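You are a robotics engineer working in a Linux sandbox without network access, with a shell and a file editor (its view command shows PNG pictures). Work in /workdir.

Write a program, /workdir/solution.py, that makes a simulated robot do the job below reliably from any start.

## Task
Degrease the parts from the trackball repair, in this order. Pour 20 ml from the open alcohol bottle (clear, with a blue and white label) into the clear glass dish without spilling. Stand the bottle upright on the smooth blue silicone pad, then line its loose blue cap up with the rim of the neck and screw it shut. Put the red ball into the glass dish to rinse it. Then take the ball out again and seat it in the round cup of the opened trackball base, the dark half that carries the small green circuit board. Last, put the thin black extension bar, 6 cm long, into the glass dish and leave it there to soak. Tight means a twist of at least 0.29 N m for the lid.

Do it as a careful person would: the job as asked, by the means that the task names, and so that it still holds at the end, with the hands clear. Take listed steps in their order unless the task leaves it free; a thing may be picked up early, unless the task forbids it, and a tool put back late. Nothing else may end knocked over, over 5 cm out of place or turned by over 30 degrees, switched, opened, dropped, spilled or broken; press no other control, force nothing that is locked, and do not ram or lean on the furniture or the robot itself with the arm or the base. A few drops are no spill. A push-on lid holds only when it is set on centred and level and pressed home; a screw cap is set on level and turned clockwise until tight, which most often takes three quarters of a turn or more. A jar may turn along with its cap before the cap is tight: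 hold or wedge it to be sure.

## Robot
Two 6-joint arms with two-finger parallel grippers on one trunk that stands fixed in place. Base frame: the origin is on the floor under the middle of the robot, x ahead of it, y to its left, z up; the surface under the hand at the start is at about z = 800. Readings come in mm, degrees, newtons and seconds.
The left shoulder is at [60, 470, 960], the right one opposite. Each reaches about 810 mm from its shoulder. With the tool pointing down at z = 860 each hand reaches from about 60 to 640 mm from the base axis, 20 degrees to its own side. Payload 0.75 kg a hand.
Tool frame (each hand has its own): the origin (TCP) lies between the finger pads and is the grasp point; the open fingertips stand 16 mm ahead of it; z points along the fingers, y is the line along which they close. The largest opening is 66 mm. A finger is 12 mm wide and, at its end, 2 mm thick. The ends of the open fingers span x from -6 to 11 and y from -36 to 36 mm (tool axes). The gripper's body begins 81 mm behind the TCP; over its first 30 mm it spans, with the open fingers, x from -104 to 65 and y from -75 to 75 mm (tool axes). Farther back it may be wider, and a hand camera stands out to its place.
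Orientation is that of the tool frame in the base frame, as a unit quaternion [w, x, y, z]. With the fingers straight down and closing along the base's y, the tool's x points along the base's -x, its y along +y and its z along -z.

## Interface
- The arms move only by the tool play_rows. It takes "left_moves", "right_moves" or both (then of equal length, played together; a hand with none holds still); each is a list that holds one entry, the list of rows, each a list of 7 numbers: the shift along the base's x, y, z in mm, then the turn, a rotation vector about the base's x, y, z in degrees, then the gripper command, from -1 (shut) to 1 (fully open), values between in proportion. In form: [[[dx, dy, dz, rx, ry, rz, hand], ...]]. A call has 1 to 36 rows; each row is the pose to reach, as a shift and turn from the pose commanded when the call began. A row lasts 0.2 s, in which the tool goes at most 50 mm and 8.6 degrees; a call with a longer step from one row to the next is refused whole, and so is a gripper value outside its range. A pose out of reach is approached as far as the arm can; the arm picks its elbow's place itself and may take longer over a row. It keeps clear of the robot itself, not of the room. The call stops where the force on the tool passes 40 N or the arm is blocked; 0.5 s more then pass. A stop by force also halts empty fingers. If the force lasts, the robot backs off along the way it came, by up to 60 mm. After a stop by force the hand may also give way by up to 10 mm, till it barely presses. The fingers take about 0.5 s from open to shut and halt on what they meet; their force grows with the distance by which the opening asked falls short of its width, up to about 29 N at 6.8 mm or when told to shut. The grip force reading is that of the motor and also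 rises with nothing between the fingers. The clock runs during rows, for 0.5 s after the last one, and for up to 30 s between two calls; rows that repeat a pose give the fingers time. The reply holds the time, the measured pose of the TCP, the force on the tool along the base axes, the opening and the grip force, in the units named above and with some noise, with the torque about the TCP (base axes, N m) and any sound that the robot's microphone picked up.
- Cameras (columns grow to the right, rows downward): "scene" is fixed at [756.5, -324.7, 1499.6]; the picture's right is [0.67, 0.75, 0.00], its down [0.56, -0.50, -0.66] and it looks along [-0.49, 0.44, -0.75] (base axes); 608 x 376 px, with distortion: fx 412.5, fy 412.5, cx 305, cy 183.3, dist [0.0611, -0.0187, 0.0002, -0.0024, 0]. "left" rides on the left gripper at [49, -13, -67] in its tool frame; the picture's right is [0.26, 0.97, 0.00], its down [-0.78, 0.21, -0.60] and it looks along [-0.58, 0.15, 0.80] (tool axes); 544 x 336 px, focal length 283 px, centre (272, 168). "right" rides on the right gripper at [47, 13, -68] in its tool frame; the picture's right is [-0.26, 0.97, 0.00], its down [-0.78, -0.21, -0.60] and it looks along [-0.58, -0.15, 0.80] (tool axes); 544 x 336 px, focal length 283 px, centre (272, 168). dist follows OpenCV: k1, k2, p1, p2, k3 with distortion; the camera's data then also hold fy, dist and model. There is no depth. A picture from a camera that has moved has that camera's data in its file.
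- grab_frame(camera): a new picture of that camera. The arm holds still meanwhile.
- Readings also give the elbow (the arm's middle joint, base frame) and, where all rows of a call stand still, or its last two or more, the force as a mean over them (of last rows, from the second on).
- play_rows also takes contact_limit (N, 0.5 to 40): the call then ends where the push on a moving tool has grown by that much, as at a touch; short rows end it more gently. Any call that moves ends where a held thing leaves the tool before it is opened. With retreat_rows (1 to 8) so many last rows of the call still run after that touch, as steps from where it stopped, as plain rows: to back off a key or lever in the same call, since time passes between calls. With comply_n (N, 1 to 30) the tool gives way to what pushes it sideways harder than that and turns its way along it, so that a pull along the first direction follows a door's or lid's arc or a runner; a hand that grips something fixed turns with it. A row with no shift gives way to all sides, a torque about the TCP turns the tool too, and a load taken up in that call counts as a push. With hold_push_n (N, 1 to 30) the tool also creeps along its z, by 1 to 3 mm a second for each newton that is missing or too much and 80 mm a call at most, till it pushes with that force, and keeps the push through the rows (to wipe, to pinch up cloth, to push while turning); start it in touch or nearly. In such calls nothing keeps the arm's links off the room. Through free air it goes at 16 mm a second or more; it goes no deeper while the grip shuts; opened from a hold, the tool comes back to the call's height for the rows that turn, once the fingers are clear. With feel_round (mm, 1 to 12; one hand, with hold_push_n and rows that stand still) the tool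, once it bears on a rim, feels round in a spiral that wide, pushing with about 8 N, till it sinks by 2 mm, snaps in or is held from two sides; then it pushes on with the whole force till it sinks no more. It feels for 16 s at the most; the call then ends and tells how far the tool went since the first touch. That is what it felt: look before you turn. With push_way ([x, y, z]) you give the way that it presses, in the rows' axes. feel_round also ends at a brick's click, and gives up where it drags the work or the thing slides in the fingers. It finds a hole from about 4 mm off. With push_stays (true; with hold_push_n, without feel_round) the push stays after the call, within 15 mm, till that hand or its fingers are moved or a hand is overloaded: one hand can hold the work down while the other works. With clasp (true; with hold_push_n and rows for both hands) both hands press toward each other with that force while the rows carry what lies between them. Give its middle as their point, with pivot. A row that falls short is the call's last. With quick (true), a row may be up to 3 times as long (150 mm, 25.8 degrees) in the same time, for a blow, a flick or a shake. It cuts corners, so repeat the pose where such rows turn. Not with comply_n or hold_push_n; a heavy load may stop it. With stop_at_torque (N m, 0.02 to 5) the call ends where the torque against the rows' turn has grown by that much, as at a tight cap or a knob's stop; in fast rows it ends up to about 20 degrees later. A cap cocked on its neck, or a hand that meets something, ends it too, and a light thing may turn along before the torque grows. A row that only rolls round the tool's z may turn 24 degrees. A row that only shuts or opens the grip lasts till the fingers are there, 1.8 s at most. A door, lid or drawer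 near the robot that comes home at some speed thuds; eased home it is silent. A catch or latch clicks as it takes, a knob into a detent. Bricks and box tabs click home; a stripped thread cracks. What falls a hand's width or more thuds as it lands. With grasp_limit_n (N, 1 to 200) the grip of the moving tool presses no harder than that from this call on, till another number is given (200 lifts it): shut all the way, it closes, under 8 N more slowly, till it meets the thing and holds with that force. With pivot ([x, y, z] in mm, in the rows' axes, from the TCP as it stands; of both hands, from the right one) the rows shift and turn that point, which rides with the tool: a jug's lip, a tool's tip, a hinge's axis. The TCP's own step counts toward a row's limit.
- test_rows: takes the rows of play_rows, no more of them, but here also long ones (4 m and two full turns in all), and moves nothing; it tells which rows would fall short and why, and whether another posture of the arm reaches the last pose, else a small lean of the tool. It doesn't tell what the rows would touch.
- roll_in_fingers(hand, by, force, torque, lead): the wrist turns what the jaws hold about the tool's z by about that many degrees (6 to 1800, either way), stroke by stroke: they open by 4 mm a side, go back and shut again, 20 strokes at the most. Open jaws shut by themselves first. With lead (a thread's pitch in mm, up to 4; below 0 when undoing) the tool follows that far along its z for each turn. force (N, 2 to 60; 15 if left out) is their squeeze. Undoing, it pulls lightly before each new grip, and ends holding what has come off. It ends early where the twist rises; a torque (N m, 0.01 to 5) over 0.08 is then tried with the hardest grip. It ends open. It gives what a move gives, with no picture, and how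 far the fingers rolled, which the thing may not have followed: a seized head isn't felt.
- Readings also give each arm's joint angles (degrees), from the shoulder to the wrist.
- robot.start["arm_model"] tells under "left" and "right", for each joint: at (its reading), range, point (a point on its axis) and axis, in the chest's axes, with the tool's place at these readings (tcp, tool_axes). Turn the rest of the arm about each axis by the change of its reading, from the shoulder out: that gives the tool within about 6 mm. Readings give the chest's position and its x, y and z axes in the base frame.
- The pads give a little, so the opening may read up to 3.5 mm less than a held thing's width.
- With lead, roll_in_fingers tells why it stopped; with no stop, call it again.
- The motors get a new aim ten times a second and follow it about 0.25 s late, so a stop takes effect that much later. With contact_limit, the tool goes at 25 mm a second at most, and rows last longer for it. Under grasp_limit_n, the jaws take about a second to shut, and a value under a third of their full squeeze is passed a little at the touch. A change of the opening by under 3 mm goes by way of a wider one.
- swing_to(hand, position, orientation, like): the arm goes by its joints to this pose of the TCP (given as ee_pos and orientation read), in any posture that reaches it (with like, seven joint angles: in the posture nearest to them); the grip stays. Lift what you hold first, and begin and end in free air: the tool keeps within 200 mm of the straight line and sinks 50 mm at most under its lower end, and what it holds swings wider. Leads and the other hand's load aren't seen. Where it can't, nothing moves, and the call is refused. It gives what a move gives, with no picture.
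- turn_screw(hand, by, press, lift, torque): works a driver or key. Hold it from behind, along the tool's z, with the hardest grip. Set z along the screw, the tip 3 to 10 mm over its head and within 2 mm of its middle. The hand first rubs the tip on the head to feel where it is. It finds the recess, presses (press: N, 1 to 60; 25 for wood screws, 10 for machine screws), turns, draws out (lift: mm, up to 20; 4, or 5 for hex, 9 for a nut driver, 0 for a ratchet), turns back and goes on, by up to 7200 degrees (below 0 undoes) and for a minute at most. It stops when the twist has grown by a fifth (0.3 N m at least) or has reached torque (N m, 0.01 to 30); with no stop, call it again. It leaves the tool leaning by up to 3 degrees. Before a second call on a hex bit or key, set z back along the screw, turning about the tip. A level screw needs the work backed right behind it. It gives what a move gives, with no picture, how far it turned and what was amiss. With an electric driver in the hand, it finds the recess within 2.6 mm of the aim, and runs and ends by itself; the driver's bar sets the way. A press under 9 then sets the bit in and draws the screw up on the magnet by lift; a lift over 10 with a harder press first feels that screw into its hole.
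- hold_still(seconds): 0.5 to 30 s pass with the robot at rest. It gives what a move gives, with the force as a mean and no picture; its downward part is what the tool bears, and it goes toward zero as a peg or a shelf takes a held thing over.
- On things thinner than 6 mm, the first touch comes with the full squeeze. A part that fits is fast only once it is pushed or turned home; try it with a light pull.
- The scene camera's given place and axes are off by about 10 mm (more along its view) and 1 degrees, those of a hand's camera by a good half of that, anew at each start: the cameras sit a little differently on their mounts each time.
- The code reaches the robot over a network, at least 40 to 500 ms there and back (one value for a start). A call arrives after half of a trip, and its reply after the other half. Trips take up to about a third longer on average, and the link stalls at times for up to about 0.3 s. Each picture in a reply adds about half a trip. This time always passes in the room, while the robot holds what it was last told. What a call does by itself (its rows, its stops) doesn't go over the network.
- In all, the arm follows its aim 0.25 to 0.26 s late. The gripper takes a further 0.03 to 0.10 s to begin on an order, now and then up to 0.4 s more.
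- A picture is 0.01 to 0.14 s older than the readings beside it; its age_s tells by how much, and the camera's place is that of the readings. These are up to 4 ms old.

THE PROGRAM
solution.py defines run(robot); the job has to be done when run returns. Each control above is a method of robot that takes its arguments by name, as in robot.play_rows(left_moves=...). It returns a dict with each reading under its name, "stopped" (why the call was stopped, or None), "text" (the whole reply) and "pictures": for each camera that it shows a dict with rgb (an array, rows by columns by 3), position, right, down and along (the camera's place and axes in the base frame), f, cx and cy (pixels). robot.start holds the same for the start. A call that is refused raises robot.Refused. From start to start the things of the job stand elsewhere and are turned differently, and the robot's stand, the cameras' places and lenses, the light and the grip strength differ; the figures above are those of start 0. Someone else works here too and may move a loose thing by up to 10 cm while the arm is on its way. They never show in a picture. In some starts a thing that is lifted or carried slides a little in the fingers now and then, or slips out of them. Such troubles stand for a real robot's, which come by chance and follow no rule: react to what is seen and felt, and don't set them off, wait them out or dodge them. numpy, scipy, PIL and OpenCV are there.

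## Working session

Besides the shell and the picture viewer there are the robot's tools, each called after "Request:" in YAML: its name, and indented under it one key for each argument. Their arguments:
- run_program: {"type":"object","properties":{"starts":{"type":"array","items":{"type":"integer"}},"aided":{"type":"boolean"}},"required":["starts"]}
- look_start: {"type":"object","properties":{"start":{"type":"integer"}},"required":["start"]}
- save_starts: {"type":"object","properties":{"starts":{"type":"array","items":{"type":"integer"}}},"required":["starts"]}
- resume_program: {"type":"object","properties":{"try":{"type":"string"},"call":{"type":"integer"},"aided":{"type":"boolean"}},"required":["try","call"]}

Start 0 reads:
time_s: 0.0
left_ee_pos: [328.7, 131.0, 1027.2]
left_orientation: [-0.004, 0.001, 1.0, 0.005]
left_wrist_force: [-0.4, -0.3, -0.5]
left_wrist_torque: [0.01, 0.01, 0.01]
left_finger_gap: 65.9
left_finger_force: 0.1
left_joint angles: [51.6, 15.0, 0.0, 76.4, 0.1, 89.4, 51.4]
left_elbow: [144.1, 364.1, 1234.0]
right_ee_pos: [367.6, -199.7, 1028.4]
right_orientation: [-0.003, 0.0, 1.0, -0.004]
right_wrist_force: [-0.4, 0.1, 0.2]
right_wrist_torque: [0.0, 0.01, 0.01]
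right_finger_gap: 65.9
right_finger_force: 0.1
right_joint angles: [41.3, 10.3, 0.0, 82.8, 0.0, 87.6, 41.2]
right_elbow: [143.8, -396.1, 1244.9]
chest position: [0.0, 0.2, 959.9]
chest axes: [[1.0, -0.0002, 0.0], [0.0002, 1.0, 0.0], [0.0, 0.0, 1.0]]
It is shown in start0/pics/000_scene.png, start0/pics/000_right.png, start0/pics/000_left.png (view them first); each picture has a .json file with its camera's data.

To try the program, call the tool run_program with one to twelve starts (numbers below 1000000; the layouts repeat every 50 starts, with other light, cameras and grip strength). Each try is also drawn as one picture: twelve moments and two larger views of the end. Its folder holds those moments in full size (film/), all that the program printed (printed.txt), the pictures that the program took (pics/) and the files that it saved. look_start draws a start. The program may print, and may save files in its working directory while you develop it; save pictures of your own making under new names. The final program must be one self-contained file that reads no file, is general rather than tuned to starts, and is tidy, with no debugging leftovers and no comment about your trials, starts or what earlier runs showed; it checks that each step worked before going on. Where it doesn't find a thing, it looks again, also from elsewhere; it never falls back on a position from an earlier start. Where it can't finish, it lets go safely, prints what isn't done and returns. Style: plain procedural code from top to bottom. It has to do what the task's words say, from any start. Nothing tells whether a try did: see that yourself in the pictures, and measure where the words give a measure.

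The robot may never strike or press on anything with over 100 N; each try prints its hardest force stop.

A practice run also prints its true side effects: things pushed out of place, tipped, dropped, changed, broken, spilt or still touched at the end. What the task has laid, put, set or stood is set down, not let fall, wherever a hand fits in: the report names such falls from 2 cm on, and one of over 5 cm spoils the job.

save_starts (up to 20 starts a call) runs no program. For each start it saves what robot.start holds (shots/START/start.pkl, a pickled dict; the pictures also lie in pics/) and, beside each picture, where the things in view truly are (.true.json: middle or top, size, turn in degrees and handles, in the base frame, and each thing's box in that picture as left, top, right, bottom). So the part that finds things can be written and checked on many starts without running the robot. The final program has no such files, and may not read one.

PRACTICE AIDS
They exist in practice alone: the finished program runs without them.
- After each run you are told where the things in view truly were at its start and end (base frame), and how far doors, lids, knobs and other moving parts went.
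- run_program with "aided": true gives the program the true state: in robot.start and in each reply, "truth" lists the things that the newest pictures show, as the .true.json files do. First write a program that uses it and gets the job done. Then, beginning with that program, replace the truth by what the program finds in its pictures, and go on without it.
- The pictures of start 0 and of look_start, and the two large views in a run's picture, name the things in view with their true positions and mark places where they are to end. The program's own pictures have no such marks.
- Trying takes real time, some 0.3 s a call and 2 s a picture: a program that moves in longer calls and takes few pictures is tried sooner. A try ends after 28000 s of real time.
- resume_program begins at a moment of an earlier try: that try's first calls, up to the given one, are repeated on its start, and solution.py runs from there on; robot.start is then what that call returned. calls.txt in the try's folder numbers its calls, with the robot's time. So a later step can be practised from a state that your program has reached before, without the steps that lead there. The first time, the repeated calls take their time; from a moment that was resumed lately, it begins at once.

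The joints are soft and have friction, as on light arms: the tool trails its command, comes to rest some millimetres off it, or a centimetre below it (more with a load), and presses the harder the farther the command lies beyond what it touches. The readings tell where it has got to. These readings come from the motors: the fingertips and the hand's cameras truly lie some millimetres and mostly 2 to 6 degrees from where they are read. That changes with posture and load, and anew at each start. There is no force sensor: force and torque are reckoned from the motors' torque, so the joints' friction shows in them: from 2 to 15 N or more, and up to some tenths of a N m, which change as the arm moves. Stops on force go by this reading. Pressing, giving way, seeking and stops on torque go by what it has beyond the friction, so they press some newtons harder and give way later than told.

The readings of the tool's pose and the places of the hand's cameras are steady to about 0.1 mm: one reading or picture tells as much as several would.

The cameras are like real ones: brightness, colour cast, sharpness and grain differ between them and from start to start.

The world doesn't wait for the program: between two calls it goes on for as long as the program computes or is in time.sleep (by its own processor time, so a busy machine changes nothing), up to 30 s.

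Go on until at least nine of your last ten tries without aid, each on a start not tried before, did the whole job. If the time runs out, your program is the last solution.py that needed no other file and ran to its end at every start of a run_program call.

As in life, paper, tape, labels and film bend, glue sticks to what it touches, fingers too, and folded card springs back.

```bash
cd /workdir; ls -laR . | head -50; for f in start0/pics/*.json; do echo $f; cat $f; echo; done; nproc; free -g; python3 -c "import cv2, scipy, numpy, sys; print(sys.version, cv2.__version__, scipy.__version__, numpy.__version__)"; pip list 2>/dev/null
```

```text
.:
total 16
drwxr-xr-x  4 agent agent 4096 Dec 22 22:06 .
drwxr-xr-x 22 root  root  4096 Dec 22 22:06 ..
drwxr-xr-x  2 agent agent 4096 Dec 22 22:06 pics
drwxr-xr-x  3 agent agent 4096 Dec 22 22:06 start0

./pics:
total 8
drwxr-xr-x 2 agent agent 4096 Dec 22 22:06 .
drwxr-xr-x 4 agent agent 4096 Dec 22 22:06 ..

./start0:
total 12
drwxr-xr-x 3 agent agent 4096 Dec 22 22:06 .
drwxr-xr-x 4 agent agent 4096 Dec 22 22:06 ..
drwxr-xr-x 2 agent agent 4096 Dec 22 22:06 pics

./start0/pics:
total 980
drwxr-xr-x 2 agent agent   4096 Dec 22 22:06 .
drwxr-xr-x 3 agent agent   4096 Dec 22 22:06 ..
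-rw-r--r-- 1 agent agent    194 Jan  1  1970 000_left.json
-rw-r--r-- 1 agent agent 275487 Jan  1  1970 000_left.png
-rw-r--r-- 1 agent agent    198 Jan  1  1970 000_right.json
-rw-r--r-- 1 agent agent 298056 Jan  1  1970 000_right.png
-rw-r--r-- 1 agent agent    275 Jan  1  1970 000_scene.json
-rw-r--r-- 1 agent agent 404413 Jan  1  1970 000_scene.png
start0/pics/000_left.json
{"position": [279.5, 117.8, 1094.3], "right": [-0.2545, 0.967, 0.0136], "down": [0.7822, 0.1976, 0.5908], "along": [0.5686, 0.161, -0.8067], "f": 283.1, "cx": 272.0, "cy": 168.0, "age_s": 0.101}
start0/pics/000_right.json
{"position": [320.5, -187.0, 1097.2], "right": [0.2552, 0.9669, -0.0095], "down": [0.7814, -0.2004, 0.591], "along": [0.5695, -0.1583, -0.8066], "f": 283.1, "cx": 272.0, "cy": 168.0, "age_s": 0.071}
start0/pics/000_scene.json
{"position": [756.5, -324.7, 1499.6], "right": [0.6668, 0.7452, 0.0], "down": [0.5596, -0.5007, -0.6604], "along": [-0.4921, 0.4403, -0.7509], "f": 412.5, "cx": 305.0, "cy": 183.3, "fy": 412.5, "dist": [0.0611, -0.0187, 0.0002, -0.0024, 0], "model": "radial", "age_s": 0.093}
2
               total        used        free      shared  buff/cache   available
Mem:               3           0           3           0           0           3
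Swap:              0           0           0
3.13.15 (main, Aug  5 2026, 12:25:43) [GCC 15.3.0] 4.12.0 1.16.1 2.3.5
```

View /workdir/start0/pics/000_scene.png

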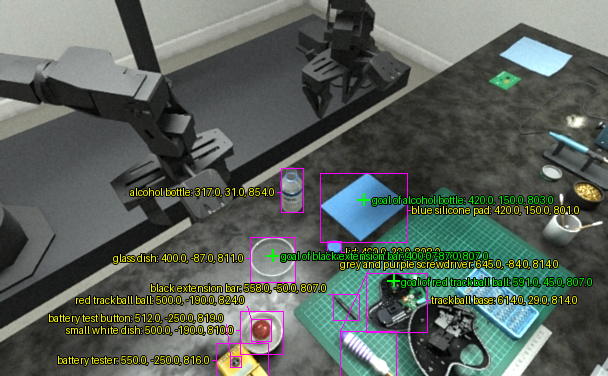

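View /workdir/start0/pics/000_right.png

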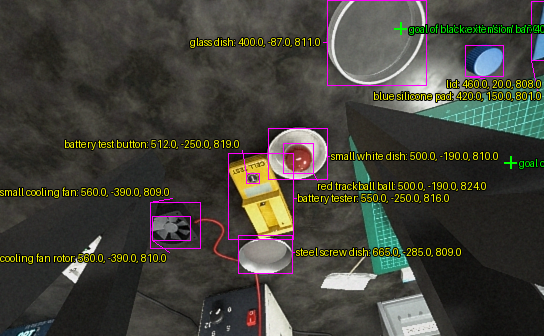

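View /workdir/start0/pics/000_left.png

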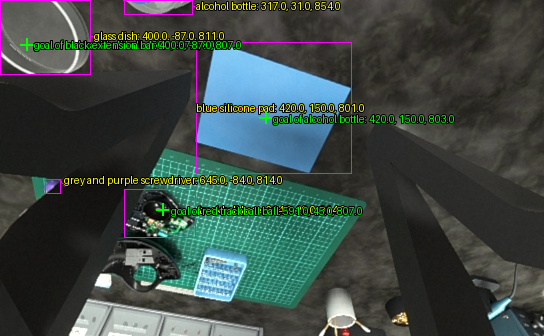

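Request:
save_starts:
  starts: [0,1,2,3,4,5,6,7,8,9,10,11,12,13,14,15,16,17,18,19]

```text
shots/0: start.pkl, pics/000_scene.true.json, pics/000_right.true.json, pics/000_left.true.json
shots/1: start.pkl, pics/000_scene.true.json, pics/000_right.true.json, pics/000_left.true.json
shots/2: start.pkl, pics/000_scene.true.json, pics/000_right.true.json, pics/000_left.true.json
shots/3: start.pkl, pics/000_scene.true.json, pics/000_right.true.json, pics/000_left.true.json
shots/4: start.pkl, pics/000_scene.true.json, pics/000_right.true.json, pics/000_left.true.json
shots/5: start.pkl, pics/000_scene.true.json, pics/000_right.true.json, pics/000_left.true.json
shots/6: start.pkl, pics/000_scene.true.json, pics/000_right.true.json, pics/000_left.true.json
shots/7: start.pkl, pics/000_scene.true.json, pics/000_right.true.json, pics/000_left.true.json
shots/8: start.pkl, pics/000_scene.true.json, pics/000_right.true.json, pics/000_left.true.json
shots/9: start.pkl, pics/000_scene.true.json, pics/000_right.true.json, pics/000_left.true.json
shots/10: start.pkl, pics/000_scene.true.json, pics/000_right.true.json, pics/000_left.true.json
shots/11: start.pkl, pics/000_scene.true.json, pics/000_right.true.json, pics/000_left.true.json
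shots/12: start.pkl, pics/000_scene.true.json, pics/000_right.true.json, pics/000_left.true.json
shots/13: start.pkl, pics/000_scene.true.json, pics/000_right.true.json, pics/000_left.true.json
shots/14: start.pkl, pics/000_scene.true.json, pics/000_right.true.json, pics/000_left.true.json
shots/15: start.pkl, pics/000_scene.true.json, pics/000_right.true.json, pics/000_left.true.json
shots/16: start.pkl, pics/000_scene.true.json, pics/000_right.true.json, pics/000_left.true.json
shots/17: start.pkl, pics/000_scene.true.json, pics/000_right.true.json, pics/000_left.true.json
shots/18: start.pkl, pics/000_scene.true.json, pics/000_right.true.json, pics/000_left.true.json
shots/19: start.pkl, pics/000_scene.true.json, pics/000_right.true.json, pics/000_left.true.json
```

```bash
cd /workdir; ls shots/0 shots/0/pics; cat shots/0/pics/000_scene.true.json; echo; cat shots/0/pics/000_right.true.json; echo; python3 -c "
import pickle,pprint
s=pickle.load(open('shots/0/start.pkl','rb'))
for k,v in s.items():
    if k=='pictures':
        for c,p in v.items():
            print(c,{a:(b if a!='rgb' else (b.shape,b.dtype)) for a,b in p.items()})
    else: print(k, repr(v))
"
```

```text
shots/0:
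pics
start.pkl

shots/0/pics:
000_left.json
000_left.png
000_left.true.json
000_right.json
000_right.png
000_right.true.json
000_scene.json
000_scene.png
000_scene.true.json
{"time_s": 0.0, "things": [{"name": "alcohol bottle", "centre": [317.0, 31.0, 854.0], "size": [44.0, 44.0, 108.0], "yaw": 1.0, "tilt": 0, "foot_top_z": [800.0, 908.0], "box": [281, 168, 303, 212]}, {"name": "glass dish", "centre": [400.0, -87.0, 811.0], "size": [86.0, 86.0, 22.0], "yaw": -70.0, "tilt": 0, "foot_top_z": [800.0, 822.0], "box": [250, 237, 295, 282]}, {"name": "blue silicone pad", "top": [420.0, 150.0, 803.0], "size": [140.0, 110.0], "yaw": -90.0}, {"name": "red trackball ball", "centre": [500.0, -190.0, 824.0], "size": [34.0, 34.0, 34.0], "yaw": -90.0, "tilt": 0, "foot_top_z": [807.0, 841.0], "box": [251, 319, 271, 341]}, {"name": "trackball's ball cup", "top": [591.0, 45.0, 807.0], "size": [34.0, 34.0], "yaw": -90.0}, {"name": "black extension bar", "centre": [558.0, -50.0, 807.0], "size": [9.0, 7.0, 60.0], "yaw": -90.0, "tilt": 90, "foot_top_z": [803.0, 810.0], "box": [333, 294, 359, 320]}, {"name": "blue silicone pad", "centre": [420.0, 150.0, 801.0], "size": [150.0, 120.0, 3.0], "yaw": -90.0, "tilt": 0, "foot_top_z": [800.0, 803.0], "box": [320, 173, 407, 242]}, {"name": "small white dish", "centre": [500.0, -190.0, 810.0], "size": [70.0, 68.0, 19.0], "yaw": -90.0, "tilt": 0, "foot_top_z": [800.0, 819.0], "box": [240, 311, 283, 354]}, {"name": "battery test button", "centre": [512.0, -250.0, 819.0], "handles": [[512.0, -250.0, 821.0]], "moves": "slides", "axis": [0.0, 0.0, -1.0], "now": -0.0, "shut_open": [0.0, 2.0], "box": [230, 356, 241, 367]}, {"name": "lid", "centre": [460.0, 20.0, 808.0], "size": [28.0, 28.0, 16.0], "yaw": -90.0, "tilt": 0, "foot_top_z": [800.0, 816.0], "box":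 [327, 241, 341, 256]}, {"name": "battery tester", "centre": [550.0, -250.0, 816.0], "size": [50.0, 120.0, 32.0], "yaw": -90.0, "tilt": 0, "foot_top_z": [800.0, 832.0], "box": [216, 343, 268, 377]}, {"name": "cooling fan rotor", "centre": [560.0, -390.0, 810.0], "moves": "turns", "axis": [0.0, 0.0, 1.0], "pivot": [560.0, -390.0, 810.0], "now": -0.0, "shut_open": [0.0, 360.0]}, {"name": "small cooling fan", "centre": [560.0, -390.0, 809.0], "size": [60.0, 60.0, 18.0], "yaw": -90.0, "tilt": 0, "foot_top_z": [800.0, 818.0]}, {"name": "grey and purple screwdriver", "centre": [645.0, -84.0, 814.0], "size": [23.0, 23.0, 110.0], "yaw": 97.0, "tilt": 91, "foot_top_z": [801.0, 826.0], "box": [340, 331, 396, 377]}, {"name": "trackball base", "centre": [614.0, 29.0, 814.0], "size": [135.0, 96.0, 21.0], "yaw": -90.0, "tilt": 0, "foot_top_z": [803.0, 824.0], "box": [366, 273, 427, 332]}, {"name": "steel screw dish", "centre": [665.0, -285.0, 809.0], "size": [84.0, 82.0, 17.0], "yaw": -90.0, "tilt": 0, "foot_top_z": [800.0, 817.0]}]}
{"time_s": 0.0, "things": [{"name": "alcohol bottle", "centre": [317.0, 31.0, 854.0], "size": [44.0, 44.0, 108.0], "yaw": 1.0, "tilt": 0, "foot_top_z": [800.0, 908.0]}, {"name": "glass dish", "centre": [400.0, -87.0, 811.0], "size": [86.0, 86.0, 22.0], "yaw": -70.0, "tilt": 0, "foot_top_z": [800.0, 822.0], "box": [327, 0, 426, 85]}, {"name": "blue silicone pad", "top": [420.0, 150.0, 803.0], "size": [140.0, 110.0], "yaw": -90.0}, {"name": "red trackball ball", "centre": [500.0, -190.0, 824.0], "size": [34.0, 34.0, 34.0], "yaw": -90.0, "tilt": 0, "foot_top_z": [807.0, 841.0], "box": [283, 143, 313, 173]}, {"name": "trackball's ball cup", "top": [591.0, 45.0, 807.0], "size": [34.0, 34.0], "yaw": -90.0}, {"name": "black extension bar", "centre": [558.0, -50.0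, 807.0], "size": [9.0, 7.0, 60.0], "yaw": -90.0, "tilt": 90, "foot_top_z": [803.0, 810.0]}, {"name": "blue silicone pad", "centre": [420.0, 150.0, 801.0], "size": [150.0, 120.0, 3.0], "yaw": -90.0, "tilt": 0, "foot_top_z": [800.0, 803.0], "box": [531, 1, 544, 60]}, {"name": "small white dish", "centre": [500.0, -190.0, 810.0], "size": [70.0, 68.0, 19.0], "yaw": -90.0, "tilt": 0, "foot_top_z": [800.0, 819.0], "box": [268, 128, 327, 179]}, {"name": "battery test button", "centre": [512.0, -250.0, 819.0], "handles": [[512.0, -250.0, 821.0]], "moves": "slides", "axis": [0.0, 0.0, -1.0], "now": -0.0, "shut_open": [0.0, 2.0], "box": [246, 173, 259, 183]}, {"name": "lid", "centre": [460.0, 20.0, 808.0], "size": [28.0, 28.0, 16.0], "yaw": -90.0, "tilt": 0, "foot_top_z": [800.0, 816.0], "box": [465, 45, 503, 76]}, {"name": "battery tester", "centre": [550.0, -250.0, 816.0], "size": [50.0, 120.0, 32.0], "yaw": -90.0, "tilt": 0, "foot_top_z": [800.0, 832.0], "box": [228, 153, 293, 239]}, {"name": "cooling fan rotor", "centre": [560.0, -390.0, 810.0], "moves": "turns", "axis": [0.0, 0.0, 1.0], "pivot": [560.0, -390.0, 810.0], "now": -0.0, "shut_open": [0.0, 360.0], "box": [152, 216, 190, 240]}, {"name": "small cooling fan", "centre": [560.0, -390.0, 809.0], "size": [60.0, 60.0, 18.0], "yaw": -90.0, "tilt": 0, "foot_top_z": [800.0, 818.0], "box": [150, 202, 200, 248]}, {"name": "grey and purple screwdriver", "centre": [645.0, -84.0, 814.0], "size": [23.0, 23.0, 110.0], "yaw": 97.0, "tilt": 91, "foot_top_z": [801.0, 826.0]}, {"name": "trackball base", "centre": [614.0, 29.0, 814.0], "size": [135.0, 96.0, 21.0], "yaw": -90.0, "tilt": 0, "foot_top_z": [803.0, 824.0]}, {"name": "steel screw dish", "centre": [665.0, -285.0, 809.0], "size": [84.0, 82.0, 17.0], "yaw": -90.0, "tilt": 0, "foot_top_z":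 [800.0, 817.0], "box": [238, 235, 292, 273]}]}
stopped None
text 'time_s: 0.0\nleft_ee_pos: [328.7, 131.0, 1027.2]\nleft_orientation: [-0.004, 0.001, 1.0, 0.005]\nleft_wrist_force: [-0.4, -0.3, -0.5]\nleft_wrist_torque: [0.01, 0.01, 0.01]\nleft_finger_gap: 65.9\nleft_finger_force: 0.1\nleft_joint angles: [51.6, 15.0, 0.0, 76.4, 0.1, 89.4, 51.4]\nleft_elbow: [144.1, 364.1, 1234.0]\nright_ee_pos: [367.6, -199.7, 1028.4]\nright_orientation: [-0.003, 0.0, 1.0, -0.004]\nright_wrist_force: [-0.4, 0.1, 0.2]\nright_wrist_torque: [0.0, 0.01, 0.01]\nright_finger_gap: 65.9\nright_finger_force: 0.1\nright_joint angles: [41.3, 10.3, 0.0, 82.8, 0.0, 87.6, 41.2]\nright_elbow: [143.8, -396.1, 1244.9]\nchest position: [0.0, 0.2, 959.9]\nchest axes: [[1.0, -0.0002, 0.0], [0.0002, 1.0, 0.0], [0.0, 0.0, 1.0]]'
time_s 0.0
left_ee_pos [328.7, 131.0, 1027.2]
left_orientation [-0.004, 0.001, 1.0, 0.005]
left_wrist_force [-0.4, -0.3, -0.5]
left_wrist_torque [0.01, 0.01, 0.01]
left_finger_gap 65.9
left_finger_force 0.1
left_joint angles [51.6, 15.0, 0.0, 76.4, 0.1, 89.4, 51.4]
left_elbow [144.1, 364.1, 1234.0]
right_ee_pos [367.6, -199.7, 1028.4]
right_orientation [-0.003, 0.0, 1.0, -0.004]
right_wrist_force [-0.4, 0.1, 0.2]
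right_wrist_torque [0.0, 0.01, 0.01]
right_finger_gap 65.9
right_finger_force 0.1
right_joint angles [41.3, 10.3, 0.0, 82.8, 0.0, 87.6, 41.2]
right_elbow [143.8, -396.1, 1244.9]
chest position [0.0, 0.2, 959.9]
chest axes [[1.0, -0.0002, 0.0], [0.0002, 1.0, 0.0], [0.0, 0.0, 1.0]]
scene {'position': array([ 756.5, -324.7, 1499.6]), 'right': array([0.6668, 0.7452, 0.    ]), 'down': array([ 0.5596, -0.5007, -0.6604]), 'along': array([-0.4921,  0.4403, -0.7509]), 'f': 412.5, 'cx': 305.0, 'cy': 183.3, 'fy': 412.5, 'dist': array([ 0.0611, -0.0187,  0.0002, -0.0024,  0.    ]), 'model': 'radial', 'age_s': 0.093, 'rgb': ((376, 608, 3), dtype('uint8'))}
right {'position': array([ 320.5, -187. , 1097.2]), 'right': array([ 0.2552,  0.9669, -0.0095]), 'down': array([ 0.7814, -0.2004,  0.591 ]), 'along': array([ 0.5695, -0.1583, -0.8066]), 'f': 283.1, 'cx': 272.0, 'cy': 168.0, 'age_s': 0.071, 'rgb': ((336, 544, 3), dtype('uint8'))}
left {'position': array([ 279.5,  117.8, 1094.3]), 'right': array([-0.2545,  0.967 ,  0.0136]), 'down': array([0.7822, 0.1976, 0.5908]), 'along': array([ 0.5686,  0.161 , -0.8067]), 'f': 283.1, 'cx': 272.0, 'cy': 168.0, 'age_s': 0.101, 'rgb': ((336, 544, 3), dtype('uint8'))}
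arm_model {'left': {'at': [51.56, 15.05, 0.0, 76.35, 0.07, 89.44, 51.44], 'range': [[-175.0, 175.0], [-104.0, 70.0], [0.0, 0.0], [2.0, 178.0], [-175.0, 175.0], [-105.0, 126.0], [-175.0, 175.0]], 'point': [[60.0, 470.0, -48.0], [60.0, 470.0, 0.0], [60.0, 470.0, 0.0], [144.2, 364.0, 274.3], [268.5, 207.4, 269.4], [330.6, 129.1, 266.9], [329.6, 130.2, 162.2]], 'axis': [[0.0, 0.0, -1.0], [0.7832, 0.6217, 0.0], [0.0, 0.0, 0.0], [0.7832, 0.6217, 0.0], [-0.6215, 0.783, 0.0245], [0.7832, 0.6217, -0.0013], [0.0101, -0.0107, 0.9999]], 'slides': [False, False, False, False, False, False, False], 'tcp': [328.7, 131.2, 67.2], 'tool_axes': [[-1.0, 0.0012, 0.0093], [0.0013, 0.9999, 0.0107], [-0.0093, 0.0107, -0.9999]]}, 'right': {'at': [41.33, 10.3, 0.0, 82.8, -0.03, 87.56, 41.24], 'range': [[-175.0, 175.0], [-104.0, 70.0], [0.0, 0.0], [2.0, 178.0], [-175.0, 175.0], [-105.0, 126.0], [-175.0, 175.0]], 'point': [[60.0, -470.0, -48.1], [60.0, -470.0, 0.0], [60.0, -470.0, 0.0], [144.3, -395.9, 284.5], [294.2, -264.0, 273.7], [369.2, -198.1, 268.3], [368.3, -198.9, 163.5]], 'axis': [[0.0, 0.0, 1.0], [-0.6604, 0.7509, 0.0], [0.0, 0.0, 0.0], [-0.6604, 0.7509, 0.0], [0.7498, 0.6594, -0.0541], [-0.6604, 0.7509, -0.0005], [-0.0085, -0.008, -0.9999]], 'slides': [False, False, False, False, False, False, False], 'tcp': [367.6, -199.7, 68.5], 'tool_axes': [[-1.0, -0.0008, 0.0077], [-0.0008, 1.0, -0.008], [-0.0077, -0.008, -0.9999]]}}
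```

Request:
save_starts:
  starts: [20,21,22,23,24,25,26,27,28,29,30,31,32,33,34,35,36,37,38,39]

```text
shots/20: start.pkl, pics/000_scene.true.json, pics/000_right.true.json, pics/000_left.true.json
shots/21: start.pkl, pics/000_scene.true.json, pics/000_right.true.json, pics/000_left.true.json
shots/22: start.pkl, pics/000_scene.true.json, pics/000_right.true.json, pics/000_left.true.json
shots/23: start.pkl, pics/000_scene.true.json, pics/000_right.true.json, pics/000_left.true.json
shots/24: start.pkl, pics/000_scene.true.json, pics/000_right.true.json, pics/000_left.true.json
shots/25: start.pkl, pics/000_scene.true.json, pics/000_right.true.json, pics/000_left.true.json
shots/26: start.pkl, pics/000_scene.true.json, pics/000_right.true.json, pics/000_left.true.json
shots/27: start.pkl, pics/000_scene.true.json, pics/000_right.true.json, pics/000_left.true.json
shots/28: start.pkl, pics/000_scene.true.json, pics/000_right.true.json, pics/000_left.true.json
shots/29: start.pkl, pics/000_scene.true.json, pics/000_right.true.json, pics/000_left.true.json
shots/30: start.pkl, pics/000_scene.true.json, pics/000_right.true.json, pics/000_left.true.json
shots/31: start.pkl, pics/000_scene.true.json, pics/000_right.true.json, pics/000_left.true.json
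shots/32: start.pkl, pics/000_scene.true.json, pics/000_right.true.json, pics/000_left.true.json
shots/33: start.pkl, pics/000_scene.true.json, pics/000_right.true.json, pics/000_left.true.json
shots/34: start.pkl, pics/000_scene.true.json, pics/000_right.true.json, pics/000_left.true.json
shots/35: start.pkl, pics/000_scene.true.json, pics/000_right.true.json, pics/000_left.true.json
shots/36: start.pkl, pics/000_scene.true.json, pics/000_right.true.json, pics/000_left.true.json
shots/37: start.pkl, pics/000_scene.true.json, pics/000_right.true.json, pics/000_left.true.json
shots/38: start.pkl, pics/000_scene.true.json, pics/000_right.true.json, pics/000_left.true.json
shots/39: start.pkl, pics/000_scene.true.json, pics/000_right.true.json, pics/000_left.true.json
```

```bash
cd /workdir; mkdir -p dev view; cat > dev/common.py <<'EOF'
import pickle, json, glob, numpy as np, cv2
def load(s):
    st=pickle.load(open(f'/workdir/shots/{s}/start.pkl','rb'))
    tr={}
    for c in ('scene','left','right'):
        for t in json.load(open(f'/workdir/shots/{s}/pics/000_{c}.true.json'))['things']:
            k=t['name']+('_top' if 'top' in t else '')
            tr.setdefault(k,dict(t)); tr[k].pop('box',None)
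            if 'box' in t: tr[k]['box_'+c]=t['box']
    return st,tr
EOF
cd dev; python3 -c "
from common import *
names=['alcohol bottle','glass dish','blue silicone pad','lid','red trackball ball','trackball base',\"trackball's ball cup_top\",'black extension bar','grey and purple screwdriver']
for s in range(40):
    st,tr=load(s)
    print(s,' | '.join(('%s y%d'%([int(x) for x in (tr[n].get('centre') or tr[n].get('top'))],tr[n]['yaw']) if n in tr else 'NONE') for n in names))
for s in range(40):
    st,tr=load(s)
    print(s,st['left_ee_pos'],st['right_ee_pos'],st['chest position'],st['scene']['position'],st['scene']['along'],st['scene']['f'],st['left']['f'],st['right']['f'], 'dist' in st['left'], 'dist' in st['scene'],st['scene']['rgb'].shape)
import collections
sz=collections.defaultdict(set)
for s in range(40):
    st,tr=load(s)
    for k,v in tr.items(): sz[k].add(tuple(v.get('size',[])))
print(dict(sz))
"
```

```text
0 [317, 31, 854] y1 | [400, -87, 811] y-70 | [420, 150, 801] y-90 | [460, 20, 808] y-90 | [500, -190, 824] y-90 | [614, 29, 814] y-90 | [591, 45, 807] y-90 | [558, -50, 807] y-90 | [645, -84, 814] y97
1 [378, -20, 854] y-111 | [396, -123, 811] y-119 | [420, 100, 801] y-90 | [460, -30, 808] y-90 | [500, -240, 824] y-90 | [614, -21, 814] y-90 | [591, -5, 807] y-90 | [558, -100, 807] y-90 | [645, -134, 814] y97
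2 [313, -44, 854] y-7 | [348, -249, 811] y-26 | [420, 100, 801] y-90 | [460, -30, 808] y-90 | [500, -240, 824] y-90 | [614, -21, 814] y-90 | [591, -5, 807] y-90 | [558, -100, 807] y-90 | NONE
3 [254, 117, 854] y-110 | [391, -109, 811] y12 | [420, 200, 801] y-90 | [460, 70, 808] y-90 | [500, -140, 824] y-90 | [614, 79, 814] y-90 | [591, 95, 807] y-90 | [558, 0, 807] y-90 | [645, -34, 814] y97
4 [296, -36, 854] y4 | [376, -146, 811] y64 | [420, 150, 801] y-90 | [460, 20, 808] y-90 | [500, -190, 824] y-90 | [614, 29, 814] y-90 | [591, 45, 807] y-90 | [558, -50, 807] y-90 | [645, -84, 814] y97
5 [309, -29, 854] y148 | [319, -145, 811] y44 | [420, 150, 801] y-90 | [460, 20, 808] y-90 | [500, -190, 824] y-90 | [614, 29, 814] y-90 | [591, 45, 807] y-90 | [558, -50, 807] y-90 | [645, -84, 814] y97
6 [357, -22, 854] y-71 | [374, -172, 811] y-58 | [420, 150, 801] y-90 | [460, 20, 808] y-90 | [500, -190, 824] y-90 | [614, 29, 814] y-90 | [591, 45, 807] y-90 | [558, -50, 807] y-90 | [645, -84, 814] y97
7 [297, -11, 854] y-60 | [352, -186, 811] y-24 | [420, 100, 801] y-90 | [460, -30, 808] y-90 | [500, -240, 824] y-90 | [614, -21, 814] y-90 | [591, -5, 807] y-90 | [558, -100, 807] y-90 | NONE
8 [327, -63, 854] y75 | [429, -80, 811] y124 | [420, 150, 801] y-90 | [460, 20, 808] y-90 | [500, -190, 824] y-90 | [614, 29, 814] y-90 | [591, 45, 807] y-90 | [558, -50, 807] y-90 | [645, -84, 814] y97
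9 [264, 23, 854] y80 | [362, -157, 811] y-152 | [420, 150, 801] y-90 | [460, 20, 808] y-90 | [500, -190, 824] y-90 | [614, 29, 814] y-90 | [591, 45, 807] y-90 | [558, -50, 807] y-90 | [645, -84, 814] y97
10 [278, -1, 854] y128 | [312, -120, 811] y144 | [420, 150, 801] y-90 | [460, 20, 808] y-90 | [500, -190, 824] y-90 | [614, 29, 814] y-90 | [591, 45, 807] y-90 | [558, -50, 807] y-90 | [645, -84, 814] y97
11 [304, 108, 854] y137 | [361, -143, 811] y115 | [420, 150, 801] y-90 | [460, 20, 808] y-90 | [500, -190, 824] y-90 | [614, 29, 814] y-90 | [591, 45, 807] y-90 | [558, -50, 807] y-90 | [645, -84, 814] y97
12 [409, -30, 854] y0 | [401, -136, 811] y-85 | [420, 100, 801] y-90 | [460, -30, 808] y-90 | [500, -240, 824] y-90 | [614, -21, 814] y-90 | [591, -5, 807] y-90 | [558, -100, 807] y-90 | NONE
13 [312, 138, 854] y120 | [381, -140, 811] y-33 | [420, 150, 801] y-90 | [460, 20, 808] y-90 | [500, -190, 824] y-90 | [614, 29, 814] y-90 | [591, 45, 807] y-90 | [558, -50, 807] y-90 | [645, -84, 814] y97
14 [291, 78, 854] y-65 | [348, -110, 811] y-64 | [420, 150, 801] y-90 | [460, 20, 808] y-90 | [500, -190, 824] y-90 | [614, 29, 814] y-90 | [591, 45, 807] y-90 | [558, -50, 807] y-90 | NONE
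15 [354, -75, 854] y-169 | [440, -90, 811] y-90 | [420, 150, 801] y-90 | [460, 20, 808] y-90 | [500, -190, 824] y-90 | [614, 29, 814] y-90 | [591, 45, 807] y-90 | [558, -50, 807] y-90 | [645, -84, 814] y97
16 [384, 23, 854] y-126 | [381, -149, 811] y-125 | [420, 150, 801] y-90 | [460, 20, 808] y-90 | [500, -190, 824] y-90 | [614, 29, 814] y-90 | [591, 45, 807] y-90 | [558, -50, 807] y-90 | NONE
17 [240, -64, 854] y1 | [391, -173, 811] y-51 | [420, 100, 801] y-90 | [460, -30, 808] y-90 | [500, -240, 824] y-90 | [614, -21, 814] y-90 | [591, -5, 807] y-90 | [558, -100, 807] y-90 | [645, -134, 814] y97
18 [262, 95, 854] y-104 | [310, -46, 811] y-155 | [420, 200, 801] y-90 | [460, 70, 808] y-90 | [500, -140, 824] y-90 | [614, 79, 814] y-90 | [591, 95, 807] y-90 | [558, 0, 807] y-90 | NONE
19 [350, -104, 854] y-132 | [447, -60, 811] y-9 | [420, 150, 801] y-90 | [460, 20, 808] y-90 | [500, -190, 824] y-90 | [614, 29, 814] y-90 | [591, 45, 807] y-90 | [558, -50, 807] y-90 | NONE
20 [324, 168, 854] y163 | [388, -176, 811] y-90 | [420, 200, 801] y-90 | [460, 70, 808] y-90 | [500, -140, 824] y-90 | NONE | [591, 95, 807] y-90 | [558, 0, 807] y-90 | [645, -34, 814] y97
21 [276, 129, 854] y-45 | [391, -49, 811] y-26 | [420, 200, 801] y-90 | [460, 70, 808] y-90 | [500, -140, 824] y-90 | [614, 79, 814] y-90 | [591, 95, 807] y-90 | [558, 0, 807] y-90 | [645, -34, 814] y97
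22 [368, 44, 854] y12 | [326, -118, 811] y-31 | [420, 150, 801] y-90 | [460, 20, 808] y-90 | [500, -190, 824] y-90 | [614, 29, 814] y-90 | [591, 45, 807] y-90 | [558, -50, 807] y-90 | [645, -84, 814] y97
23 [331, -127, 854] y-90 | [439, -66, 811] y-52 | [420, 150, 801] y-90 | [460, 20, 808] y-90 | [500, -190, 824] y-90 | [614, 29, 814] y-90 | [591, 45, 807] y-90 | [558, -50, 807] y-90 | [645, -84, 814] y97
24 [265, -38, 854] y-37 | [407, -133, 811] y-79 | [420, 100, 801] y-90 | [460, -30, 808] y-90 | [500, -240, 824] y-90 | [614, -21, 814] y-90 | [591, -5, 807] y-90 | [558, -100, 807] y-90 | NONE
25 [335, -146, 854] y143 | [407, -271, 811] y-91 | [420, 100, 801] y-90 | [460, -30, 808] y-90 | [500, -240, 824] y-90 | [614, -21, 814] y-90 | [591, -5, 807] y-90 | [558, -100, 807] y-90 | [645, -134, 814] y97
26 [270, -32, 854] y42 | [335, -159, 811] y33 | [420, 150, 801] y-90 | [460, 20, 808] y-90 | [500, -190, 824] y-90 | [614, 29, 814] y-90 | [591, 45, 807] y-90 | [558, -50, 807] y-90 | NONE
27 [353, -11, 854] y-33 | [317, -129, 811] y-59 | [420, 150, 801] y-90 | [460, 20, 808] y-90 | [500, -190, 824] y-90 | [614, 29, 814] y-90 | [591, 45, 807] y-90 | [558, -50, 807] y-90 | [645, -84, 814] y97
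28 [280, 17, 854] y-8 | [377, -134, 811] y60 | [420, 150, 801] y-90 | [460, 20, 808] y-90 | [500, -190, 824] y-90 | [614, 29, 814] y-90 | [591, 45, 807] y-90 | [558, -50, 807] y-90 | [645, -84, 814] y97
29 [279, 3, 854] y153 | [392, -69, 811] y-87 | [420, 150, 801] y-90 | [460, 20, 808] y-90 | [500, -190, 824] y-90 | [614, 29, 814] y-90 | [591, 45, 807] y-90 | [558, -50, 807] y-90 | [645, -84, 814] y97
30 [372, 28, 854] y14 | [370, -107, 811] y164 | [420, 150, 801] y-90 | [460, 20, 808] y-90 | [500, -190, 824] y-90 | [614, 29, 814] y-90 | [591, 45, 807] y-90 | [558, -50, 807] y-90 | [645, -84, 814] y97
31 [365, 29, 854] y-90 | [418, -94, 811] y-173 | [420, 150, 801] y-90 | [460, 20, 808] y-90 | [500, -190, 824] y-90 | NONE | [591, 45, 807] y-90 | [558, -50, 807] y-90 | [645, -84, 814] y97
32 [323, 5, 854] y-157 | [383, -261, 811] y-140 | [420, 100, 801] y-90 | [460, -30, 808] y-90 | [500, -240, 824] y-90 | [614, -21, 814] y-90 | [591, -5, 807] y-90 | [558, -100, 807] y-90 | NONE
33 [308, 40, 854] y145 | [339, -142, 811] y34 | [420, 150, 801] y-90 | [460, 20, 808] y-90 | [500, -190, 824] y-90 | [614, 29, 814] y-90 | [591, 45, 807] y-90 | [558, -50, 807] y-90 | [645, -84, 814] y97
34 [399, -18, 854] y10 | [347, -185, 811] y-89 | [420, 100, 801] y-90 | [460, -30, 808] y-90 | [500, -240, 824] y-90 | [614, -21, 814] y-90 | [591, -5, 807] y-90 | [558, -100, 807] y-90 | [645, -134, 814] y97
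35 [328, 2, 854] y163 | [324, -120, 811] y45 | [420, 150, 801] y-90 | [460, 20, 808] y-90 | [500, -190, 824] y-90 | NONE | [591, 45, 807] y-90 | [558, -50, 807] y-90 | [645, -84, 814] y97
36 [281, 18, 854] y-3 | [341, -85, 811] y174 | [420, 150, 801] y-90 | [460, 20, 808] y-90 | [500, -190, 824] y-90 | [614, 29, 814] y-90 | [591, 45, 807] y-90 | [558, -50, 807] y-90 | [645, -84, 814] y97
37 [267, 37, 854] y31 | [369, -148, 811] y27 | [420, 200, 801] y-90 | [460, 70, 808] y-90 | [500, -140, 824] y-90 | NONE | [591, 95, 807] y-90 | [558, 0, 807] y-90 | [645, -34, 814] y97
38 [245, 67, 854] y147 | [297, -116, 811] y116 | [420, 150, 801] y-90 | [460, 20, 808] y-90 | [500, -190, 824] y-90 | [614, 29, 814] y-90 | [591, 45, 807] y-90 | [558, -50, 807] y-90 | NONE
39 [298, -3, 854] y117 | [413, -33, 811] y157 | [420, 200, 801] y-90 | [460, 70, 808] y-90 | [500, -140, 824] y-90 | [614, 79, 814] y-90 | [591, 95, 807] y-90 | [558, 0, 807] y-90 | [645, -34, 814] y97Traceback (most recent call last):
  File "<string>", line 9, in <module>
    print(s,st['left_ee_pos'],st['right_ee_pos'],st['chest position'],st['scene']['position'],st['scene']['along'],st['scene']['f'],st['left']['f'],st['right']['f'], 'dist' in st['left'], 'dist' in st['scene'],st['scene']['rgb'].shape)
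                                                                      ~~^^^^^^^^^
KeyError: 'scene'
```

```bash
cd /workdir/dev; python3 -c "
from common import *
for s in range(40):
    st,tr=load(s);p=st['pictures']
    print(s,st['left_ee_pos'],st['right_ee_pos'],st['chest position'],p['scene']['position'],p['scene']['along'],p['scene']['f'],p['left']['f'],p['right']['f'], 'dist' in p['left'], 'dist' in p['scene'],p['scene']['rgb'].shape)
import collections
sz=collections.defaultdict(set)
for s in range(40):
    st,tr=load(s)
    for k,v in tr.items(): sz[k].add(tuple(v.get('size',[])))
print(dict(sz))
for j in range(2):
    ims=[load(s)[0]['pictures']['scene']['rgb'] for s in range(j*9,j*9+9)]
    g=np.vstack([np.hstack(ims[i*3:i*3+3]) for i in range(3)])
    cv2.imwrite(f'../view/g{j}.png',g[...,::-1])
"
```

```text
0 [328.7, 131.0, 1027.2] [367.6, -199.7, 1028.4] [0.0, 0.2, 959.9] [ 756.5 -324.7 1499.6] [-0.4921  0.4403 -0.7509] 412.5 283.1 283.1 False True (376, 608, 3)
1 [334.2, 117.6, 1047.9] [301.9, -185.8, 1089.1] [-0.1, 0.0, 960.1] [ 704.2 -307.9 1556.8] [-0.451   0.3494 -0.8213] 396.3 283.1 283.1 False True (376, 608, 3)
2 [281.7, 71.5, 1096.6] [329.2, -258.5, 1123.3] [0.1, 0.0, 960.0] [ 760.4  276.4 1491.2] [-0.5288 -0.425  -0.7346] 449.0 283.1 283.1 False True (376, 608, 3)
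3 [321.5, 147.7, 1028.0] [335.7, -112.6, 1027.9] [-0.2, 0.1, 960.2] [ 762.8 -116.4 1577.9] [-0.5623  0.1862 -0.8057] 378.0 283.1 283.1 False True (376, 608, 3)
4 [338.3, 105.1, 1027.5] [298.2, -191.7, 1092.3] [-0.1, -0.2, 960.0] [ 896.4   46.1 1473.5] [-0.6901 -0.1124 -0.7149] 390.3 283.1 283.1 False True (376, 608, 3)
5 [337.5, 108.9, 1027.1] [362.0, -209.1, 1028.3] [0.1, 0.1, 959.9] [ 558.7  625.5 1339. ] [-0.2827 -0.7974 -0.5331] 467.9 283.1 283.1 False True (376, 608, 3)
6 [336.5, 112.8, 1049.6] [262.7, -123.3, 1089.1] [-0.1, 0.0, 959.9] [ 275.7 -621.9 1363.6] [ 0.0851  0.8171 -0.5702] 454.8 283.1 283.1 False True (376, 608, 3)
7 [350.3, 54.4, 1026.3] [307.8, -175.5, 1118.3] [-0.1, -0.0, 960.0] [ 752.3 -261.6 1561.6] [-0.542   0.2601 -0.7991] 392.5 283.1 283.1 False True (376, 608, 3)
8 [333.7, 117.1, 1028.0] [263.4, -122.1, 1099.5] [-0.0, 0.1, 960.0] [ 730.9  461.5 1418.4] [-0.4937 -0.5936 -0.6355] 499.6 283.1 283.1 False True (376, 608, 3)
9 [337.0, 108.1, 1026.6] [299.4, -190.1, 1132.3] [-0.0, 0.0, 960.0] [ 799.9  -31.8 1570.8] [-0.5899 -0.004  -0.8075] 369.3 283.1 283.1 False True (376, 608, 3)
10 [326.1, 139.2, 1028.1] [353.4, -223.8, 1028.3] [0.1, 0.1, 959.9] [ 779.4 -125.3 1572.5] [-0.5691  0.1551 -0.8075] 386.1 283.1 283.1 False True (376, 608, 3)
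11 [334.3, 117.0, 1027.4] [317.7, -156.9, 1028.2] [-0.1, -0.1, 959.9] [ 421.6  648.7 1361.4] [-0.1609 -0.8149 -0.5569] 454.4 283.1 283.1 False True (376, 608, 3)
12 [331.8, 124.1, 1028.2] [297.5, -192.0, 1116.6] [-0.0, 0.0, 960.1] [ 823.   -57.8 1551.6] [-0.5757 -0.0369 -0.8168] 427.3 283.1 283.1 False True (376, 608, 3)
13 [329.7, 130.6, 1057.5] [317.8, -157.1, 1072.8] [0.0, -0.0, 960.1] [ 743.8  459.7 1419.9] [-0.5164 -0.5661 -0.6425] 509.6 283.1 283.1 False True (376, 608, 3)
14 [325.8, 139.6, 1027.9] [265.4, -117.3, 1078.7] [-0.0, 0.1, 960.2] [ 751.5 -218.7 1561.3] [-0.545   0.2639 -0.7958] 390.2 283.1 283.1 False True (376, 608, 3)
15 [328.1, 132.3, 1027.3] [295.2, -196.2, 1123.7] [-0.2, 0.0, 959.9] [ 552.4 -498.5 1468.4] [-0.2285  0.6528 -0.7222] 431.2 283.1 283.1 False True (376, 608, 3)
16 [274.1, 96.9, 1087.9] [266.4, -114.1, 1091.1] [-0.0, -0.0, 960.0] [ 741.4  504.4 1341.6] [-0.5201 -0.6571 -0.5456] 502.6 283.1 283.1 False True (376, 608, 3)
17 [347.9, 66.9, 1026.4] [374.6, -271.0, 1028.7] [-0.0, 0.1, 959.9] [ 764.1 -358.5 1523.1] [-0.5346  0.3896 -0.7499] 399.4 283.1 283.1 False True (376, 608, 3)
18 [263.6, 121.5, 1075.5] [271.7, -100.7, 1085.4] [0.1, 0.1, 960.1] [ 878.3  795.8 1597.2] [-0.4776 -0.6562 -0.5842] 509.6 283.1 283.1 False True (376, 608, 3)
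19 [333.5, 119.6, 1027.6] [294.5, -197.4, 1133.9] [0.0, 0.0, 960.0] [ 408.3 -642.9 1315.8] [-0.1027  0.827  -0.5527] 509.6 283.1 283.1 False True (376, 608, 3)
20 [305.3, 179.3, 1072.2] [323.8, -142.7, 1028.5] [-0.1, 0.0, 959.9] [ 900.6   10.  1473.3] [-0.6986  0.0085 -0.7155] 400.0 283.1 283.1 False True (376, 608, 3)
21 [306.1, 178.7, 1088.0] [284.5, -56.1, 1083.9] [0.1, -0.1, 960.0] [ 564.   444.5 1584.2] [-0.2612 -0.4965 -0.8278] 506.4 283.1 283.1 False True (376, 608, 3)
22 [327.7, 135.1, 1055.7] [306.6, -177.2, 1063.8] [-0.0, -0.1, 960.1] [ 726.5 -425.4 1433.9] [-0.4638  0.5613 -0.6855] 418.5 283.1 283.1 False True (376, 608, 3)
23 [346.0, 76.0, 1026.5] [373.6, -188.3, 1028.1] [0.0, 0.0, 960.1] [ -97.1 -404.7 1406.9] [ 0.5934  0.5544 -0.5835] 509.6 283.1 283.1 False True (376, 608, 3)
24 [286.4, 48.8, 1087.4] [258.0, -133.2, 1105.7] [-0.0, -0.1, 960.1] [ 690.6  265.2 1570.1] [-0.4255 -0.3983 -0.8126] 486.3 283.1 283.1 False True (376, 608, 3)
25 [354.3, 17.8, 1025.6] [326.0, -262.1, 1090.7] [-0.1, -0.0, 959.9] [ 774.4 -480.1 1426.2] [-0.5234  0.5271 -0.6694] 461.6 283.1 283.1 False True (376, 608, 3)
26 [280.5, 75.0, 1072.1] [299.9, -188.1, 1130.7] [-0.1, 0.2, 960.1] [ 580.8  387.1 1583.5] [-0.3074 -0.489  -0.8163] 491.3 283.1 283.1 False True (376, 608, 3)
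27 [281.3, 70.3, 1065.7] [321.8, -147.2, 1028.3] [-0.2, 0.0, 960.1] [ 710.8  490.8 1396.5] [-0.4766 -0.6307 -0.6124] 506.3 283.1 283.1 False True (376, 608, 3)
28 [280.1, 75.1, 1050.3] [373.3, -188.5, 1028.3] [0.0, 0.0, 960.0] [ 791.5  110.4 1566.6] [-0.5147 -0.1825 -0.8377] 450.9 283.1 283.1 False True (376, 608, 3)
29 [334.6, 117.5, 1027.3] [331.3, -125.4, 1028.1] [0.1, 0.0, 960.0] [ 767.6   20.9 1593.5] [-0.5408 -0.0852 -0.8368] 371.8 283.1 283.1 False True (376, 608, 3)
30 [273.2, 97.4, 1097.5] [315.1, -161.9, 1075.7] [-0.2, -0.0, 959.9] [ 437.8  591.7 1398. ] [-0.1256 -0.7761 -0.618 ] 427.4 283.1 283.1 False True (376, 608, 3)
31 [330.1, 128.4, 1054.6] [369.4, -196.1, 1027.4] [0.1, -0.2, 960.0] [ 659.2 -447.2 1461.2] [-0.3986  0.5697 -0.7187] 415.2 283.1 283.1 False True (376, 608, 3)
32 [347.9, 64.9, 1026.8] [403.2, -306.8, 1049.3] [-0.0, -0.2, 959.9] [ 718.4 -309.2 1577.7] [-0.4793  0.3277 -0.8142] 398.6 283.1 283.1 False True (376, 608, 3)
33 [261.2, 126.7, 1103.0] [270.2, -105.0, 1061.0] [0.1, 0.0, 960.1] [ 730.2 -378.9 1484.9] [-0.4846  0.4607 -0.7436] 436.2 283.1 283.1 False True (376, 608, 3)
34 [335.3, 114.1, 1027.6] [357.5, -217.7, 1028.6] [-0.0, 0.1, 959.9] [ 745.5  476.  1322.3] [-0.5302 -0.6737 -0.5147] 508.6 283.1 283.1 False True (376, 608, 3)
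35 [275.0, 93.2, 1063.0] [352.9, -224.9, 1077.8] [0.1, 0.2, 960.0] [ 752.  -194.1 1566.8] [-0.514   0.2665 -0.8153] 414.7 283.1 283.1 False True (376, 608, 3)
36 [340.6, 98.3, 1027.0] [322.1, -147.2, 1027.7] [-0.1, 0.1, 959.8] [ 828.2 -408.4 1874.5] [-0.4362  0.3518 -0.8282] 509.6 283.1 283.1 False True (376, 608, 3)
37 [317.9, 156.3, 1056.3] [368.5, -198.3, 1028.0] [-0.0, -0.0, 960.0] [ 790.5  130.2 1573.6] [-0.5583 -0.1701 -0.812 ] 374.4 283.1 283.1 False True (376, 608, 3)
38 [331.9, 124.8, 1027.7] [311.5, -169.0, 1072.8] [0.0, 0.0, 960.1] [ 570.2  596.8 1409.1] [-0.3276 -0.724  -0.607 ] 483.0 283.1 283.1 False True (376, 608, 3)
39 [320.6, 151.2, 1028.5] [264.8, -118.4, 1094.2] [-0.1, -0.1, 960.2] [ 722.7  316.  1565.7] [-0.4676 -0.3796 -0.7983] 420.9 283.1 283.1 False True (376, 608, 3)
{'alcohol bottle': {(44.0, 44.0, 108.0)}, 'glass dish': {(86.0, 86.0, 22.0)}, 'blue silicone pad_top': {(140.0, 110.0)}, 'red trackball ball': {(34.0, 34.0, 34.0)}, "trackball's ball cup_top": {(34.0, 34.0)}, 'black extension bar': {(9.0, 7.0, 60.0)}, 'blue silicone pad': {(150.0, 120.0, 3.0)}, 'small white dish': {(70.0, 68.0, 19.0)}, 'battery test button': {()}, 'lid': {(28.0, 28.0, 16.0)}, 'battery tester': {(50.0, 120.0, 32.0)}, 'cooling fan rotor': {()}, 'small cooling fan': {(60.0, 60.0, 18.0)}, 'grey and purple screwdriver': {(23.0, 23.0, 110.0)}, 'trackball base': {(135.0, 96.0, 21.0)}, 'steel screw dish': {(84.0, 82.0, 17.0)}, 'green grid mat': {(450.0, 300.0, 3.0)}, 'crocodile clip jaw': {()}, 'steel crocodile clip': {(27.0, 6.0, 4.0)}, 'scroll wheel': {()}, 'battery tester contact': {()}, 'small nut socket': {(7.0, 6.0, 10.0)}, '3.2 mm cross screwdriver bit': {(5.0, 4.0, 28.0)}, 'trackball top shell': {(143.0, 132.0, 34.0)}, 'cooling fan lead': {()}}
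```

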